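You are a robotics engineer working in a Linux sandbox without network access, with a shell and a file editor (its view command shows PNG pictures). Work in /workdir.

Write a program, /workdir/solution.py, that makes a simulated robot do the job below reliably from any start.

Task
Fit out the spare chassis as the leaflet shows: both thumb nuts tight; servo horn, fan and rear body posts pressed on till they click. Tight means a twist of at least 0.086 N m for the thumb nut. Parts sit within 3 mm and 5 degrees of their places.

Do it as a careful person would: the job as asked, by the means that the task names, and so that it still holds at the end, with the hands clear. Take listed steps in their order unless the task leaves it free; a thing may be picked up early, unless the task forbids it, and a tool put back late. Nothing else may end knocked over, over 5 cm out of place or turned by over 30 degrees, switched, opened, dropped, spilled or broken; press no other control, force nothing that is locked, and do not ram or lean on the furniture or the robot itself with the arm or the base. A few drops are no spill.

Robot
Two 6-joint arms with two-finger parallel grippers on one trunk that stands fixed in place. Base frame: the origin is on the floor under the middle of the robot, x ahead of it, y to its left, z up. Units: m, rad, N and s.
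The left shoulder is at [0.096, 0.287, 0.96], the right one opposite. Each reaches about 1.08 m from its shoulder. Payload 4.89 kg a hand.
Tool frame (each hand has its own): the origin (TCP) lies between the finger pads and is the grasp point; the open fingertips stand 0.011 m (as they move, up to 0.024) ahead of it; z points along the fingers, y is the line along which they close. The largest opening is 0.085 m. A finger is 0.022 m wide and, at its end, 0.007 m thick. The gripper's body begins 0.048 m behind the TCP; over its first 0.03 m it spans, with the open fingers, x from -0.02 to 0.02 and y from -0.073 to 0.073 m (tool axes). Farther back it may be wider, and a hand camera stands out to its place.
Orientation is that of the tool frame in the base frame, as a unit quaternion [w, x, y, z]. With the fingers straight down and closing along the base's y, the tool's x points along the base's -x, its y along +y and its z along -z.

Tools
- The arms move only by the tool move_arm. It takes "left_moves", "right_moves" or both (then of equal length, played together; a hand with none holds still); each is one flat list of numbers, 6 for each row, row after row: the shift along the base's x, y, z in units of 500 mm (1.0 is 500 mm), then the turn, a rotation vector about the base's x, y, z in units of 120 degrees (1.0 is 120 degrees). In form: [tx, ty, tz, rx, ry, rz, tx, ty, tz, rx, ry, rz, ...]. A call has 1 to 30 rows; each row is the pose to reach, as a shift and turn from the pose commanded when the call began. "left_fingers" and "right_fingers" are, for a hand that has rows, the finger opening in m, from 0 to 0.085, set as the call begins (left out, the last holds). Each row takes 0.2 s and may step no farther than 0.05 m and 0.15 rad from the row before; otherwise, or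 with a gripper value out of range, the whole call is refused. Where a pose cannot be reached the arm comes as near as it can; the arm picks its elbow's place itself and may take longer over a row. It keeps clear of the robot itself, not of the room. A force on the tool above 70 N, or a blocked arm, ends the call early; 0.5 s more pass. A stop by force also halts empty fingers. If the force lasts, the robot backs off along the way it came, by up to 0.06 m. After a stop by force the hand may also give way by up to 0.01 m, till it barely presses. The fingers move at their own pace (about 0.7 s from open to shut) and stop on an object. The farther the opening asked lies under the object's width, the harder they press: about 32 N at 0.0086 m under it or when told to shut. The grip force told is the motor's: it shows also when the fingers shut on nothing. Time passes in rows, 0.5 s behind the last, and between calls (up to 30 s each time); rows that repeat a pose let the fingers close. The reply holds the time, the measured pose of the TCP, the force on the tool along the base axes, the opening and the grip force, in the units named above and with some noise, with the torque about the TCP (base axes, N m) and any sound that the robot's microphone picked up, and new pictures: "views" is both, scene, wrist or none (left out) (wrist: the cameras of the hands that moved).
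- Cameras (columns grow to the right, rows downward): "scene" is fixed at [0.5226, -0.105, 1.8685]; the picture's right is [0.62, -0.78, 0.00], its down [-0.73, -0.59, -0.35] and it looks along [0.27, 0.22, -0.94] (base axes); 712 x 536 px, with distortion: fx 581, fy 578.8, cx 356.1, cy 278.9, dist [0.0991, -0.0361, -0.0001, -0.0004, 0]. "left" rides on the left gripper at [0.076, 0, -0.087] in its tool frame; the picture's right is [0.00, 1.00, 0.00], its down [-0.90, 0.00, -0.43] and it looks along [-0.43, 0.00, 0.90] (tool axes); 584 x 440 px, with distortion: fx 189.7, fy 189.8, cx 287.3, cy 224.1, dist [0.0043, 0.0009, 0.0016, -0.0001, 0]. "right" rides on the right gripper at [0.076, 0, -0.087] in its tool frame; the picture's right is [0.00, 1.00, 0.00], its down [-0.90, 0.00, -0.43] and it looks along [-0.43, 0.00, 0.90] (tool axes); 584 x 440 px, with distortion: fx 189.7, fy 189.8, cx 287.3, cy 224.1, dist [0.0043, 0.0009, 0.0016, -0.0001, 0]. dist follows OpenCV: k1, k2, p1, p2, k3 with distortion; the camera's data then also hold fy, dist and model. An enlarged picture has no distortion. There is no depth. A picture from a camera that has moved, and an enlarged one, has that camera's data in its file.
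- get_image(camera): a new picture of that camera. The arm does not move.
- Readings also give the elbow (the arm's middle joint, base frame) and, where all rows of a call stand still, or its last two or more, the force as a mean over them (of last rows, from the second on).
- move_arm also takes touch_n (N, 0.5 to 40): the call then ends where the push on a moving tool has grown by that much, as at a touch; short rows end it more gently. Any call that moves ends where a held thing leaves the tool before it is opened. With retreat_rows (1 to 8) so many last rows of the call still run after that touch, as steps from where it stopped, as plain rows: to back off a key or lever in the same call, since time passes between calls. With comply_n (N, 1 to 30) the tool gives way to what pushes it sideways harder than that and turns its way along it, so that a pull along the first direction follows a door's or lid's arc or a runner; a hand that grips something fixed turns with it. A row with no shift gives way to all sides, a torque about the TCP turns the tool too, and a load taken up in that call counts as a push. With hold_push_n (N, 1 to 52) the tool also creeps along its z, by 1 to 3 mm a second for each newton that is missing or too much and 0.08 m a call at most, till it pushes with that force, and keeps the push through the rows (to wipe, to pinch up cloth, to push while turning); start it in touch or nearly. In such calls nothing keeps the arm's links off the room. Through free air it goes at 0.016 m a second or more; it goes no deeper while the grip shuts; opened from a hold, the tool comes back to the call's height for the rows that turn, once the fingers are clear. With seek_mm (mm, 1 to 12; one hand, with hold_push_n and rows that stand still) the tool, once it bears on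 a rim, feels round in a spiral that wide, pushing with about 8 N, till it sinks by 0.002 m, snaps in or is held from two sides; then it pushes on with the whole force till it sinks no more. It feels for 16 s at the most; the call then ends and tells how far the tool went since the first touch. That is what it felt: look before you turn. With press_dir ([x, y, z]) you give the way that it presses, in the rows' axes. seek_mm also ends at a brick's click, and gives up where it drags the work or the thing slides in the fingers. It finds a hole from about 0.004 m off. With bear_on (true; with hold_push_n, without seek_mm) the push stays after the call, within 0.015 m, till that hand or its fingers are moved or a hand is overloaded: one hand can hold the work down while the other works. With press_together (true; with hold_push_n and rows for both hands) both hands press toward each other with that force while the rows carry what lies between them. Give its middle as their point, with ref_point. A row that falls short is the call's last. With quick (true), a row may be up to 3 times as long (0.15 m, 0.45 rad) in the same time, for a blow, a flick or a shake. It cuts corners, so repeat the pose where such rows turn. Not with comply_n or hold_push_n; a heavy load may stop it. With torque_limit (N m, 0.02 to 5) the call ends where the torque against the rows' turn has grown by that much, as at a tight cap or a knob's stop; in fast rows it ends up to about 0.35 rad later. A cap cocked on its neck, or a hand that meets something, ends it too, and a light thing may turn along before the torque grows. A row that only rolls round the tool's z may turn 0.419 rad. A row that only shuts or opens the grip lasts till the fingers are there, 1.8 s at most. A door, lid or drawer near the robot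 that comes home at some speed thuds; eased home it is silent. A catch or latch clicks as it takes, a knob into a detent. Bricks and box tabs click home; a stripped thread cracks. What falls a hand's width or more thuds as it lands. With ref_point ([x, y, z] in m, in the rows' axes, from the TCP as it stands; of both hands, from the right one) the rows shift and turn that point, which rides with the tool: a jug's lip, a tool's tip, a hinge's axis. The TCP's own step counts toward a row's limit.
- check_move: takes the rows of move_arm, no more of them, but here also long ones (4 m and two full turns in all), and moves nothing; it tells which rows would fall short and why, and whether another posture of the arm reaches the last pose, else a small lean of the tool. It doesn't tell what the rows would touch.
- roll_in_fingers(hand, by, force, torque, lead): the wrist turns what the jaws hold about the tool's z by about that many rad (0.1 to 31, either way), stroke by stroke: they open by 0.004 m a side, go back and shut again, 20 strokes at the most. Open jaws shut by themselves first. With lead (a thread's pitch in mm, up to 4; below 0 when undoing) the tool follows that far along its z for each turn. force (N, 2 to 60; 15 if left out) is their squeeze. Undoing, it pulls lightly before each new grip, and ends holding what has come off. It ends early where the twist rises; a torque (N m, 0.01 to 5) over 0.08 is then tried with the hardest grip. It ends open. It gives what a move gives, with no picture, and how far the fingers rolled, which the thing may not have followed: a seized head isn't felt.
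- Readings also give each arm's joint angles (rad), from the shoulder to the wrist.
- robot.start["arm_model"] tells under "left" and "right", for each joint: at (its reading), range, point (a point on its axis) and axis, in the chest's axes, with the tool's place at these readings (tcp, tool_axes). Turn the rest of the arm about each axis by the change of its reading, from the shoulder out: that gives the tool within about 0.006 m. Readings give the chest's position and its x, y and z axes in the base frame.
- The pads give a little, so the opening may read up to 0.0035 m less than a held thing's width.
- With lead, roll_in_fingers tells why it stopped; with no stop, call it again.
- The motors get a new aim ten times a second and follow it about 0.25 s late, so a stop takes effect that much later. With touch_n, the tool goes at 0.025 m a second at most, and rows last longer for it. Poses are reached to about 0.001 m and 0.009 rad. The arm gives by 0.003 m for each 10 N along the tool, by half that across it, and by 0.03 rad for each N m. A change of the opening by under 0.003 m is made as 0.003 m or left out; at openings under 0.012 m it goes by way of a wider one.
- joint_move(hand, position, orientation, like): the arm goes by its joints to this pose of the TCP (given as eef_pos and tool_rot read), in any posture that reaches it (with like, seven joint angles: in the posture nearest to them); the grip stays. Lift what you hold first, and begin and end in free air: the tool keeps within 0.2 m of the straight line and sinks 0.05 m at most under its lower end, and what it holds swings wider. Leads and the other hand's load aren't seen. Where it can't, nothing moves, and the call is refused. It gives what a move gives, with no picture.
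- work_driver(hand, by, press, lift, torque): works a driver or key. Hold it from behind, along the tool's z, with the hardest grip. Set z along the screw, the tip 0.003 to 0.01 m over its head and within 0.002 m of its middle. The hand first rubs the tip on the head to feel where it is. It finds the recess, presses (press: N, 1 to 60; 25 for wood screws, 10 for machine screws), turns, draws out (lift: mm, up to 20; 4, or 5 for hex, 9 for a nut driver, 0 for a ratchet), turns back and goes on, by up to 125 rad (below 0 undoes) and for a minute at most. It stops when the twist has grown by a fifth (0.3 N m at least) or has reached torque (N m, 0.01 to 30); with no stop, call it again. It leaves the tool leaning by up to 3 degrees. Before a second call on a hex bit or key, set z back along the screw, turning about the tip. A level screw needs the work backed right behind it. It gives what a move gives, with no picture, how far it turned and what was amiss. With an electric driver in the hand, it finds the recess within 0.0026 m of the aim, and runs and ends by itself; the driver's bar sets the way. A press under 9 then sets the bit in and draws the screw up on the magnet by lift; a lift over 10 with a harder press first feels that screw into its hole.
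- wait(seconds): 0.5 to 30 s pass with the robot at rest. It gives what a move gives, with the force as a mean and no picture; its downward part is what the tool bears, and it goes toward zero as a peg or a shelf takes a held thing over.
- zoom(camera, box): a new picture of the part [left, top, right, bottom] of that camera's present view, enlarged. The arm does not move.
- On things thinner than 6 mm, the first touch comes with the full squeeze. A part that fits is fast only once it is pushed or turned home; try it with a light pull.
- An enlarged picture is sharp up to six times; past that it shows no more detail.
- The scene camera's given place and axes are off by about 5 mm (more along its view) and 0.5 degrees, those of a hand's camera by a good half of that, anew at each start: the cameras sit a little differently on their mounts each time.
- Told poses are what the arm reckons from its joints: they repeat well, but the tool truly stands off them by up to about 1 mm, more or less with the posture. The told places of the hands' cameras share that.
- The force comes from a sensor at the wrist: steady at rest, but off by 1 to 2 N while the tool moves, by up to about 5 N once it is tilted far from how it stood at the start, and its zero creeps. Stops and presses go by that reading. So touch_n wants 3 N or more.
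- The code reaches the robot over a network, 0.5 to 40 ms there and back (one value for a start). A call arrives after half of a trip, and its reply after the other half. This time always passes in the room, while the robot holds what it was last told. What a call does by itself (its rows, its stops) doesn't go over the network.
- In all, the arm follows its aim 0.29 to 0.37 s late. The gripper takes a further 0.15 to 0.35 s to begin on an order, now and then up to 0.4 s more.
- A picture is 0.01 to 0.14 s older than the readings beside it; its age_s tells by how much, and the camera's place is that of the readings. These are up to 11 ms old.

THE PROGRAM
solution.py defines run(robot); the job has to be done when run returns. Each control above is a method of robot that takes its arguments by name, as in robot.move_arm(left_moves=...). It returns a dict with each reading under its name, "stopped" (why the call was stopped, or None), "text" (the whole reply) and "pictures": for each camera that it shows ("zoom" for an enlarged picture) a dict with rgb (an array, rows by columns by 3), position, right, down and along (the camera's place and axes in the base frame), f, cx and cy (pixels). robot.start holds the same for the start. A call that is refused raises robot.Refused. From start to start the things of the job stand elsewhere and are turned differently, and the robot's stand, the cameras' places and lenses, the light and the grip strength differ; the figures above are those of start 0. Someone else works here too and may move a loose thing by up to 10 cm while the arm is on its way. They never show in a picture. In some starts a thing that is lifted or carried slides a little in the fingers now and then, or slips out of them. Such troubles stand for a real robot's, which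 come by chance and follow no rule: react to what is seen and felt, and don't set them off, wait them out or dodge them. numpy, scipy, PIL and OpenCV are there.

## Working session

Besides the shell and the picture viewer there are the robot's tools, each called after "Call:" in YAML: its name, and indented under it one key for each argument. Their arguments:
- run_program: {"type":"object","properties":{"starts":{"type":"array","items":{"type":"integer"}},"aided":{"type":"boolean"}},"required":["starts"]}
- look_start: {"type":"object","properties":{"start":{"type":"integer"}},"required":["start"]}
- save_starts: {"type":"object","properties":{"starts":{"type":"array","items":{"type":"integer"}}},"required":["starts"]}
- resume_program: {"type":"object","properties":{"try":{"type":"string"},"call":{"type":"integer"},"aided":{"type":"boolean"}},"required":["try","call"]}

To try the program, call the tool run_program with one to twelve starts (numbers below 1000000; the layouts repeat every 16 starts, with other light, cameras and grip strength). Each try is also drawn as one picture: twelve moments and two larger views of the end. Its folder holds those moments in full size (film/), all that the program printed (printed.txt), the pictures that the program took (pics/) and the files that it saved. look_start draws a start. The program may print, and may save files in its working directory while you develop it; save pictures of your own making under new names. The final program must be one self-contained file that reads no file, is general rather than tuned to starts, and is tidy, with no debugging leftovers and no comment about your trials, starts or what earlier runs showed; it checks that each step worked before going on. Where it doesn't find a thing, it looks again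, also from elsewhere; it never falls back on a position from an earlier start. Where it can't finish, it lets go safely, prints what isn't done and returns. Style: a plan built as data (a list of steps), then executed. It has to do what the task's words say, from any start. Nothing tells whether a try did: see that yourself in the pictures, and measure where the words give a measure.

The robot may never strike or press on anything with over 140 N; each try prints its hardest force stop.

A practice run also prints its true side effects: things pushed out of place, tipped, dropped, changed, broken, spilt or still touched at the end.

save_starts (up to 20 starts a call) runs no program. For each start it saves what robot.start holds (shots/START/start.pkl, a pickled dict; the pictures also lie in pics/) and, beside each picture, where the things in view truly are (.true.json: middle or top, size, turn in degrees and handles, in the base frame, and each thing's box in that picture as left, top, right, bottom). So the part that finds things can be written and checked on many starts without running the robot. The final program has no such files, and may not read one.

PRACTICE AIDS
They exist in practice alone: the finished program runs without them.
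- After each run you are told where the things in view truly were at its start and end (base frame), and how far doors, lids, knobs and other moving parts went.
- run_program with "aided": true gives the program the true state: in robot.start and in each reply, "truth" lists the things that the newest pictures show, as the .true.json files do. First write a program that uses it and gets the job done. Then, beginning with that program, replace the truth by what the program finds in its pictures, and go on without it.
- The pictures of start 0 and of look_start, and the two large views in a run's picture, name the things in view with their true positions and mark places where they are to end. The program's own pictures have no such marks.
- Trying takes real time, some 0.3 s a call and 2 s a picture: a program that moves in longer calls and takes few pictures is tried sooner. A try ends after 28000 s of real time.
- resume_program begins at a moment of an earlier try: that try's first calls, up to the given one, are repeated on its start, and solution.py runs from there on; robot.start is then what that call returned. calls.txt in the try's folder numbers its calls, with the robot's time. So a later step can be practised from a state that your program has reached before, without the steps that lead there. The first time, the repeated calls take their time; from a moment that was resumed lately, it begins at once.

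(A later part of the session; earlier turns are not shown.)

```bash
cd /workdir && wc -l src/*.py && cat src/50_plan.py
```

```text
   184 src/10_geo.py
   241 src/20_models.py
   209 src/30_view.py
   267 src/35_find.py
   180 src/40_arm.py
   263 src/50_plan.py
   220 src/60_bench.py
   572 src/70_job.py
  2136 total

# ---------------------------------------------------------------------------- planning grasps

MAP_CORNER, MAP_SHAPE = np.array([0.25, -0.85]), (1150, 1900)
SIDE_ROOM = ((1, 2.0), (2, 0.8), (3, 0.3), (5, 0.0))  # millimetres left beside the fingers, and their cost
CARRY_HEIGHT = TABLE + 0.085


def cells(points, size=1):
    index = (((points[..., :2] - MAP_CORNER) / MM + 0.5) / size).astype(np.int32)
    return tuple(np.clip(index[..., axis], 0, MAP_SHAPE[axis] // size - 1) for axis in (0, 1))


def disc(radius):
    return (np.hypot(*np.mgrid[-radius:radius + 1, -radius:radius + 1]) <= radius + 0.3).astype(np.uint8)


@lru_cache(maxsize=64)
def hand_points(gap_mm):
    """Points on the fingertips' corners, all over the fingers, and on the rest of the hand."""
    fingers = finger_model(gap_mm * MM)
    tips = np.concatenate([solid.corners for solid in fingers if solid.exact])
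    slim = [solid.surface((2 if solid.corners[:, 2].max() > fingertip(gap_mm * MM) - 0.02 else 4) * MM) for solid in fingers]
    return tips[tips[:, 2] > 0][::2], np.concatenate(slim), np.concatenate([solid.surface(7 * MM) for solid in HAND_BODY])


class Relief:
    """The height of everything on the table, a cell to the millimetre."""

    def __init__(self, known, clutter):
        heights = np.full(MAP_SHAPE, TABLE, np.float32)
        for model, pose in known:
            for solid in model:
                if solid.has_body:
                    self.add(heights, solid, pose)
        coarse = heights.reshape(-1, 10, MAP_SHAPE[1] // 10, 10).max((1, 3))
        heights = np.maximum(heights, np.kron(clutter, np.ones((10, 10), np.float32)))
        self.widened = {room: cv2.dilate(heights, disc(room)) for room, _ in SIDE_ROOM}
        self.coarse = np.maximum(coarse, clutter)
        self.for_travel = np.maximum(cv2.dilate(coarse, np.ones((3, 3), np.uint8)), clutter.clip(TABLE + 0.033))
        self.for_links = [(cv2.dilate(self.coarse, disc(radius)), below) for radius, below in ((4, 0.068), (7, 0.045))]

    @staticmethod
    def add(heights, solid, pose):
        rows, columns = cells(apply(pose, solid.corners))
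        window = np.s_[rows.min():rows.max() + 1, columns.min():columns.max() + 1]
        places = np.moveaxis(np.mgrid[window], 0, -1) * MM + MAP_CORNER - pose[:2, 3]
        normals = solid.planes[:, :3] @ pose[:3, :3].T
        slopes = np.where(abs(normals[:, 2]) < 1e-4, 1e-4, normals[:, 2])
        levels = (0.2 * MM - solid.planes[:, 3] - places @ normals[:, :2].T) / slopes + pose[2, 3]
        top, bottom = levels[..., slopes > 0].min(-1), levels[..., slopes < 0].max(-1)
        heights[window] = np.maximum(heights[window], np.where(top > bottom, top, 0))

    def ground(self, points):
        return self.widened[5][cells(points)]

    def above(self, points, room, margin=1.2 * MM):
        return (points[..., 2] > self.widened[room][cells(points)] + margin).all(-1)

    def links_clear(self, arm, poses):
        joints = arm.posture(poses)[2]
        return np.all([(joints[..., 2] > heights[cells(joints, 10)] + below).all(-1)
                       for heights, below in self.for_links], 0)

    def free(self, arm, poses, points):
        """At which poses the arm may travel, given points on its hand and load."""
        carried = points @ poses[:, :3, :3].swapaxes(1, 2) + poses[:, None, :3, 3]
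        return ((carried[..., 2] > self.for_travel[cells(carried, 10)] + 0.012).all(1)
                & self.links_clear(arm, poses) & arm.reaches(poses))

    def crowding(self, pose, *gaps):
        """What it costs to have the hand here with these openings; infinite where it would touch."""
        points = [hand_points(round(gap / MM)) for gap in gaps]
        fingers = apply(pose, np.concatenate([part[1] for part in points]))
        if not self.above(apply(pose, points[0][2]), 5, 4 * MM):
            return np.inf
        cost = next((cost for room, cost in SIDE_ROOM[::-1] if self.above(fingers, room)), np.inf)
        return cost + 0.3 * (not self.above(fingers, 1, 2.4 * MM))


@lru_cache(maxsize=None)
def grasps_of(kind, makeshift):
    """The ways to hold a part: poses of the TCP in its frame, widths, costs and families."""
    poses, widths, costs, families = [], [], [], []
    for grip in kind.grips + kind.makeshift_grips * makeshift:
        axis, middle, size, angles = grip
        block, size = make_pose(np.array(middle) * MM, turn(np.array(angles) * DEG)), np.array(size) * MM
        patch = grid(size / 2 * (np.arange(3) != axis), np.where(np.arange(3) == axis, 1, 17))
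        area = np.prod(np.delete(size, axis))
        full_area = np.prod(np.minimum(np.delete(size, axis), (22 * MM, 14 * MM)))
        cost = 8 * size[axis] + 0.1 * abs(angles[Y]) + (grip not in kind.grips)
        for sign in BOTH[:2 if len(kind.symmetries) == 1 or axis == Z else 1]:
            for angle in np.arange(-180, 180, 7.5) * DEG:
                closing = np.eye(3)[axis] * sign
                along = turn(closing * angle) @ -np.eye(3)[Y if axis == Z else Z]
                rotation = np.c_[np.cross(closing, along), closing, along]
                across, _, deep = (patch @ rotation).T
                for depth in np.arange(deep.min() + 4 * MM, min(deep.max() + 5 * MM, deep.min() + 0.04), 1.0 * MM):
                    for aside in np.array([0, 4, -4, 8, -8, 12, -12, 16, -16]) * MM:
                        outside = np.maximum(np.c_[abs(across - aside) - 5.9 * MM, deep - depth + 5 * MM], 0)
                        touched = (np.linalg.norm(outside, axis=1) < 5 * MM) & (deep > depth - 36 * MM)
                        hold = np.sqrt(touched.mean() * area / full_area)
                        if hold > 0.52:
                            off_centre = np.linalg.norm(patch[touched].mean(0)[:2])
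                            tcp = aside * rotation[:, 0] + (depth - fingertip(size[axis])) * along
                            poses.append(block @ make_pose(tcp, rotation))
                            widths.append(size[axis])
                            costs.append(cost + 5 * max(0.0, 1 - hold) + 120 * off_centre + 20 * abs(aside))
                            families.append(hash((grip, sign, angle)))
    return tuple(map(np.array, (poses, widths, costs, families)))


def lean_of(poses):
    return np.arccos(np.clip(-poses[..., 2, 2], -1, 1))


@dataclass
class Limits:
    """How a hand may stand at a part, in degrees, and the spare openings (m) that it may have, with their costs."""
    lean: float
    lean_cost: float
    slant: float
    spares: tuple = ((8 * MM, 0.0), (4 * MM, 0.1))


TAKING = Limits(62, 0.01, 33, ((12 * MM, 0.0), (8 * MM, 0.3), (5 * MM, 0.8)))
LEAVING, FITTING, FITTING_POST = Limits(62, 0.02, 47), Limits(16, 0.1, 10), Limits(50, 0.1, 10)


class Station:
    """The cost of having an arm's hand at a part, for every grasp and every pose the part may have."""

    def __init__(self, arm, relief, grasps, widths, poses, pose_costs, limits, lift):
        self.relief, self.spares = relief, limits.spares
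        self.poses, self.grasps, self.widths = np.array(poses), grasps, widths
        axes = np.einsum("pk,gkj->gpj", self.poses[:, 2, :3], self.grasps[:, :3, :3])
        self.bounds = np.full(axes.shape[:2], np.inf)
        index = np.nonzero((-axes[..., Z] > np.cos(limits.lean * DEG)) & (abs(axes[..., Y]) < np.sin(limits.slant * DEG)))
        hands = self.poses[index[1]] @ self.grasps[index[0]]
        lifted = hands.copy()
        lifted[:, 2, 3] += lift
        fit = arm.reaches(hands) & arm.reaches(lifted) & relief.links_clear(arm, hands)
        for width in np.unique(self.widths):
            chosen = fit & (self.widths[index[0]] == width)
            tips = hand_points(round(width / MM))[0] @ hands[chosen, :3, :3].swapaxes(1, 2) + hands[chosen, None, :3, 3]
            fit[chosen] = relief.above(tips, 1)
        stretch, roll, _ = arm.posture(hands)
        costs = (limits.lean_cost * lean_of(hands) / DEG + 30 * np.maximum(stretch - 0.775, 0) + 0.1 * abs(roll) ** 2 / 2
                 + np.broadcast_to(pose_costs, len(poses))[index[1]])
        self.bounds[index] = np.where(fit, costs, np.inf)

    def best(self, grasp):
        """Cost, pose of the part and opening of the fingers for the best way to use a grasp here."""
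        best, width = (np.inf, None, None), self.widths[grasp]
        for option in np.argsort(self.bounds[grasp])[:40]:
            for spare, cost in self.spares:
                cost += self.bounds[grasp, option]
                if cost < best[0] and width + spare <= WIDE_OPEN:
                    cost += self.relief.crowding(self.poses[option] @ self.grasps[grasp], width, width + spare)
                    if cost < best[0]:
                        best = (cost, self.poses[option], width + spare)
        return best


@dataclass
class Route:
    """How one arm takes a part from one pose to another."""
    cost: float
    arm: Arm
    family: int
    grasp: np.ndarray
    width: float
    source: np.ndarray
    opening: float
    target: np.ndarray
    release: float


def clears_part(kind, grasp, width):
    points = hand_points(round(width / MM) + 2)
    points = apply(grasp, np.concatenate(points[1:]))
    points = points[(abs(points - kind.middle) < kind.size / 2 + MM).all(1)]
    return not any(solid.contains(points, 0.7 * MM).any() for solid in kind.model if solid.has_body)


def best_route(arm, relief, part, targets, target_costs, limits, lift):
    """The cheapest grasp that serves both where a part is and at one of the targets, or None."""
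    kind = part.kind
    poses, widths, costs, families = grasps_of(kind, limits is LEAVING)
    costs = costs + 0.8 * sum(families == family for family in part.failed_grasps)
    sources = [part.pose @ make_pose(rotation=symmetry) for symmetry in kind.symmetries]
    upward = np.unique(np.array(targets)[:, 2, :3].round(3), axis=0)
    usable = np.flatnonzero((poses[:, :3, 2] @ upward.T).min(1) < -np.cos(limits.lean * DEG))
    source = Station(arm, relief, poses[usable], widths[usable], sources, 0, TAKING, 0.08)
    bounds = source.bounds.min(1) + costs[usable]
    order = np.argsort(bounds)[:np.isfinite(bounds).sum()]
    if limits is LEAVING:
        shortlist = {}
        for index, grasp in zip(order, usable[order]):
            members = shortlist.setdefault(families[grasp], [])
            if len(members) < 8 and clears_part(kind, poses[grasp], widths[grasp]) and source.best(index)[0] < np.inf:
                members.append(index)
        order = [index for members in shortlist.values() for index in members]
    if not len(order):
        return None
    usable, source.grasps, source.widths, source.bounds = (
        column[order] for column in (usable, source.grasps, source.widths, source.bounds))
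    target = Station(arm, relief, source.grasps, source.widths, targets, target_costs, limits, lift)
    bounds = costs[usable] + source.bounds.min(1) + target.bounds.min(1)
    best = None
    for index in np.argsort(bounds)[:600]:
        grasp = usable[index]
        if bounds[index] >= (best.cost - 0.05 if best else np.inf):
            break
        if clears_part(kind, poses[grasp], widths[grasp]):
            take = source.best(index)
            leave = target.best(index) if take[1] is not None else take
            cost = costs[grasp] + take[0] + leave[0]
            if cost < (best.cost if best else np.inf):
                best = Route(cost, arm, families[grasp], poses[grasp], widths[grasp], *take[1:], *leave[1:])
    return best


def thinned(points):
    return points[np.unique((points / (8 * MM)).round(), axis=0, return_index=True)[1]]


def way_to(arm, relief, goal, points):
    """Poses to pass on a free way to a goal: straight up, across, and straight down."""
    ends, unchecked = [], []
    for pose in (arm.aim, goal):
        column = np.array([raised(pose, height) for height in np.arange(0, 0.2, 0.01)])
        usable = max(1, np.cumprod(arm.reaches(column)).sum())
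        free = np.flatnonzero(relief.free(arm, column, points)[:usable])
        ends.append(column[free[0] if len(free) else usable - 1])
        beside_wall = not len(free) and ends[-1][2, 3] > TABLE + 0.17
        unchecked.append(0.04 if beside_wall else 0.006)
    lowest = min(max(end[2, 3] for end in ends), TABLE + 0.125)
    for pull in (0, 0.06, 0.14, 0.24):
        for level in (lowest, *(TABLE + np.array([0.125, 0.15, 0.18, 0.22, 0.3]))):
            over = [shifted(end, unit((arm.base - end[:3, 3]) * [1, 1, 0]) * pull + UP * max(0.0, level - end[2, 3]))
                    for end in ends]
            stops = [ends[0], *over, ends[1]]
            poses = np.array([pose for start, end in zip(stops, stops[1:]) for pose in arm.path(start, end, 0.012)])
            away = np.all([np.linalg.norm(poses[:, :3, 3] - end[:3, 3], axis=1) > near for end, near in zip(ends, unchecked)], 0)
            if not away.any() or relief.free(arm, poses[away], points).all():
                return stops + [goal]
    raise Trouble(f"the {arm.name} arm has no free way")


def viewpoints(arm, relief, point, baseline, nearest):
    """Two poses of the hand, side by side, that look at a point from near by; or None."""
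    heading = np.arctan2(*(point - arm.base)[1::-1])
    hand = thinned(np.concatenate(hand_points(85)[1:]))
    for lean in np.array([0, -12, -24, -36, -48]) * DEG:
        for distance in nearest + np.array([0, 0.03, 0.07]):
            for yaw in heading + np.array([0, 30, -30]) * DEG:
                rotation = tool_turn(yaw, lean)
                pair = np.array([make_pose(point - rotation @ (0.005, 0, distance) + s * 0.045 * baseline, rotation)
                                 for s in BOTH])
                if relief.free(arm, pair, hand).all():
                    return pair
    return None
```

```bash
cd /workdir && cat src/60_bench.py
```

```text
# ---------------------------------------------------------------------------- the plan

@dataclass
class Step:
    """One part to fit: its place on the chassis (mm, degrees) and how it is made fast.

    entry is how far above its place it first meets what takes it, and proud how far above it
    may stand when the fingers let go; it then slides, or is screwed, the rest of the way. A part
    that sits on another names that one's kind as its base, and its place is in that one's frame.
    A nut's yaw is where the fingers begin each stroke, so as to pass the shock absorber.
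    """
    name: str
    kind: Kind
    position: tuple
    entry: float
    fastening: str = "rest"
    yaw: float = 0.0
    base: Kind = CHASSIS
    proud: float = 0.0

    @property
    def place(self):
        return make_pose(np.array(self.position) * MM, spin(self.yaw * DEG))


PLAN = [
    Step("steering servo", SERVO, (-66.1, 45, 3), 12),
    Step("servo horn", HORN, (-10, 0, 36.5), 4.5, "click", base=SERVO),
    Step("speed control", CONTROL, (32.2, 45, 3), 4),
    Step("receiver", RECEIVER, (-15, 45, 3), 4),
    Step("fan", FAN, (0, 0, 18), 3, "click", base=CONTROL),
    Step("front battery pack", PACK, (-36.2, -46.5, 3), 4),
    Step("rear battery pack", PACK, (36.2, -46.5, 3), 4),
    Step("battery strap", STRAP, (0, -46.5, 26), 12),
    Step("front thumb nut", NUT, (-81.1, -46.5, 28.5), 9.5, "screw", yaw=18, proud=5),
    Step("rear thumb nut", NUT, (81.1, -46.5, 28.5), 9.5, "screw", yaw=50, proud=5),
    Step("foam bumper", BUMPER, (-179.1, 0, 3), 69, "slide", proud=9),
    Step("bumper plate", PLATE, (-174.1, 0, 25), 47, yaw=90),
    Step("motor side body post", POST, (158.2, 27, 44), 10, "click"),
    Step("battery side body post", POST, (158.2, -27, 44), 10, "click"),
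]
SEARCH_ORDER = [CHASSIS, WIDE_STAND, NARROW_STAND, BUMPER, PACK, PACK, STRAP, PLATE, SERVO, CONTROL, RECEIVER,
                FAN, HORN, POST, POST, NUT, NUT]


# ---------------------------------------------------------------------------- what is where

@dataclass(eq=False)
class Thing:
    """pose is None while it is not known; step is set once it is in its place, held while it is in a hand."""
    kind: Kind
    pose: np.ndarray = None
    step: Step = None
    held: np.ndarray = None
    edges: tuple = None
    failed_grasps: list = field(default_factory=list)

    @property
    def middle(self):
        return apply(self.pose, self.kind.middle)

    def box(self, margin):
        """Points round the thing, for framing a picture."""
        return (apply(self.pose, self.kind.corners)[:, None] + grid((margin, margin, 0), (2, 2, 1))).reshape(-1, 3)

    def is_near(self, other):
        return np.linalg.norm(self.middle - other.middle) < self.kind.radius + other.kind.radius + 0.05


def tipped(kind, rests, tips):
    """Poses that touch the table at upright resting poses, tipped in each of these ways; overturned ones hang just above."""
    return [rest @ make_pose(UP * (5 * MM * (tip[2, 2] < -0.6) - (kind.corners @ tip[2]).min()), tip)
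            for rest in rests for tip in tips]


def tip_of(pose):
    return levelled(pose, TABLE)[:3, :3].T @ pose[:3, :3]


def ways_to_leave(part):
    """Ways to tip a part as it is left on the mat, best first: so that it ends upright, on its side, or as it is."""
    kind, tilt = part.kind, tilt_of(part.pose) / DEG
    breadths = kind.size[[Y, X]]
    toppling = np.arctan(breadths / kind.size[Z]) / DEG
    turning_over = (60,) if kind is BUMPER else (90, 108, 135)
    for angle in (88,) if kind is POST else (0, 15, 30, 42, 52) + turning_over * int(tilt > 135):
        axes = np.flatnonzero(angle < toppling - 4 if angle < 80 else breadths < 0.05)
        if len(axes) and angle < max(tilt, 1) + 90 * (kind is POST):
            yield [turn(np.eye(3)[axis] * s * angle * DEG) for axis in axes for s in BOTH][:4 if angle else 1]
    yield [tip_of(part.pose)]


def cheapest(routes):
    return min(filter(None, routes), key=lambda route: route.cost, default=None)


class Bench:
    """The things on the table, as last seen."""

    def __init__(self):
        self.things = [Thing(kind) for kind in SEARCH_ORDER]
        self.chassis = self.things[0]
        self.mat = None
        self.clutter = np.full(np.array(MAP_SHAPE) // 10, TABLE, np.float32)
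        self.shown_free = np.zeros(self.clutter.shape, bool)

    def known(self, *without, near=None):
        """Placed models, from the lowest up; with near, only those about that thing."""
        things = [thing for thing in self.things
                  if thing.pose is not None and thing not in without and (near is None or thing.is_near(near))]
        things.sort(key=lambda thing: (bool(thing.kind.grips), thing.pose[2, 3]))
        return [(thing.kind.model, thing.pose) for thing in things]

    def relief(self, *without):
        return Relief(self.known(*without), self.clutter)

    def on_table(self, place, margin=0.0):
        return cv2.pointPolygonTest(self.mat, (float(place[0]), float(place[1])), True) > margin

    def base_of(self, step):
        return next(thing for thing in self.things if thing.kind is step.base)

    def place_of(self, step):
        return self.base_of(step).pose @ step.place

    def riders(self, base):
        """The parts that have been fitted on a thing."""
        return [thing for thing in self.things if thing.step and (base is self.chassis or thing.step.base is base.kind)]

    def move(self, thing, pose):
        for rider in self.riders(thing):
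            rider.pose = pose @ inverse(thing.pose) @ rider.pose
        thing.pose = pose

    def matches(self, thing, views, tumbled=False):
        """Where views show something like this thing, best first: quality and pose."""
        kind, unsure = thing.kind, [thing] + self.riders(thing)
        largest = 0.07 if kind.grips else 1 if kind is CHASSIS else 0.12
        evidence = [Evidence(view, self.known(*unsure), largest) for view in views]
        places = likely_places(kind, evidence, self.on_table, self.relief(*unsure).ground)
        return search(kind, evidence, places[:5 if tumbled else 12], tumbled)

    def map_mat(self, views):
        places = []
        for view in views:
            teal = cv2.erode((view.colours[LABELS["mat"]] > 0.5).astype(np.uint8), np.ones((7, 7), np.uint8))
            places.append(view.on_plane(np.argwhere(teal)[::7, ::-1], TABLE)[:, :2])
        self.mat = cv2.convexHull(np.concatenate(places).astype(np.float32))

    def map_clutter(self, views):
        """Takes the back of the table for a wall where no view has shown it free, save for thin strips."""
        places = np.moveaxis(np.indices(self.clutter.shape), 0, -1) * 10 * MM + MAP_CORNER + 5 * MM
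        places = np.dstack([places, np.full(self.clutter.shape, TABLE)])
        self.shown_free |= places[..., 0] < BACK_OF_TABLE + 0.04
        for view in views:
            pixels = view.project(places)
            columns, rows = np.moveaxis(np.clip(pixels, 0, view.size - 1).astype(int), -1, 0)
            self.shown_free |= view.shows(pixels) & ~Evidence(view, self.known(), 0.07).clutter[rows, columns]
        block = np.ones((5, 5), np.uint8)
        bulky = cv2.dilate(cv2.morphologyEx((~self.shown_free).astype(np.uint8), cv2.MORPH_OPEN, block), block)
        self.clutter[:] = np.where(self.shown_free | (bulky == 0), TABLE, TABLE + 0.35)

    def resting_places(self, relief, kind, arms, towards):
        """Poses, upright on the bare mat, where one of the arms can take a part with the fingers straight down."""
        spots = grid((0.16, 0.5, 0), (17, 51, 1)) + [0.78, 0.15, TABLE]
        spots = spots[[self.on_table(spot, kind.radius * 0.6 + 0.025) for spot in spots]]
        hands = np.array([make_pose(spot, DOWN) for spot in spots])
        spots = spots[np.min([arm.posture(hands)[0] for arm in arms], 0) < 0.76]
        footprint = grid((*kind.size[:2] / 2 + 0.022, 0), (13, 13, 1)) + kind.middle * [1, 1, 0]
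        poses = []
        for rotation in turns_about_z(24):
            bare = spots[(relief.coarse[cells(spots[:, None] + footprint @ rotation.T, 10)] < TABLE + MM).all(1)]
            chosen = []
            for spot in bare[np.argsort(np.linalg.norm(bare - towards, axis=1))]:
                if len(chosen) < 14 and all(np.linalg.norm(spot - other) > 0.07 for other in chosen):
                    chosen.append(spot)
            poses += [make_pose(spot, rotation) for spot in chosen]
        return poses

    def place_aside(self, arm, part):
        """The nearest free spot where a held part can be put down just as it hangs in the hand."""
        relief, pose = self.relief(part), arm.pose @ part.held
        targets = tipped(part.kind, self.resting_places(relief, part.kind, [arm], pose[:3, 3]), [tip_of(pose)])
        for target in sorted(targets, key=lambda target: np.dot(difference(target, pose), (1, 0.1))):
            hand = raised(target @ inverse(part.held), 0.01)
            if (arm.reaches(hand) and arm.reaches(raised(hand, 0.08)) and relief.links_clear(arm, hand)
                    and relief.crowding(hand, arm.width + 8 * MM) < np.inf):
                return target
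        raise Trouble(f"there is no room to put the {part.kind.name} down")

    def route(self, arms, part, step):
        """The best way on for a part, if any, and whether it leads to the part's place or to a stop on the mat."""
        kind, relief, place = part.kind, self.relief(part), self.place_of(step)
        places = [place @ make_pose(UP * step.proud * MM, symmetry) for symmetry in kind.symmetries]
        limits = FITTING_POST if kind is POST else FITTING
        lift = max(CARRY_HEIGHT - place[2, 3], (step.entry + 15) * MM)

        def direct(thing):
            return cheapest(best_route(arm, relief, thing, places, 0, limits, lift) for arm in arms)

        route = direct(part)
        if route:
            return route, True
        above = make_pose(place[:3, 3] + UP * lift, DOWN)
        finishers = [arm for arm in arms if arm.posture(above)[0] < MAX_STRETCH] or arms
        rests = self.resting_places(relief, kind, finishers, (part.middle + place[:3, 3]) / 2)
        for tips in ways_to_leave(part):
            targets = [target for target in tipped(kind, rests, tips)
                       if np.greater(kind.gap(target, part.pose), (0.1, 30 * DEG)).any()]
            for _ in range(3):
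                costs = [2 * np.linalg.norm(target[:3, 3] - place[:3, 3]) for target in targets]
                route = targets and cheapest(best_route(arm, relief, part, targets, costs, LEAVING, 0.09) for arm in arms)
                if not route:
                    break
                if (tilt_of(route.target) > DEG and kind is not POST) or direct(Thing(kind, route.target)):
                    return route, False
                targets = [target for target in targets if difference(target, route.target)[0] > 0.04]
        return None, False
```

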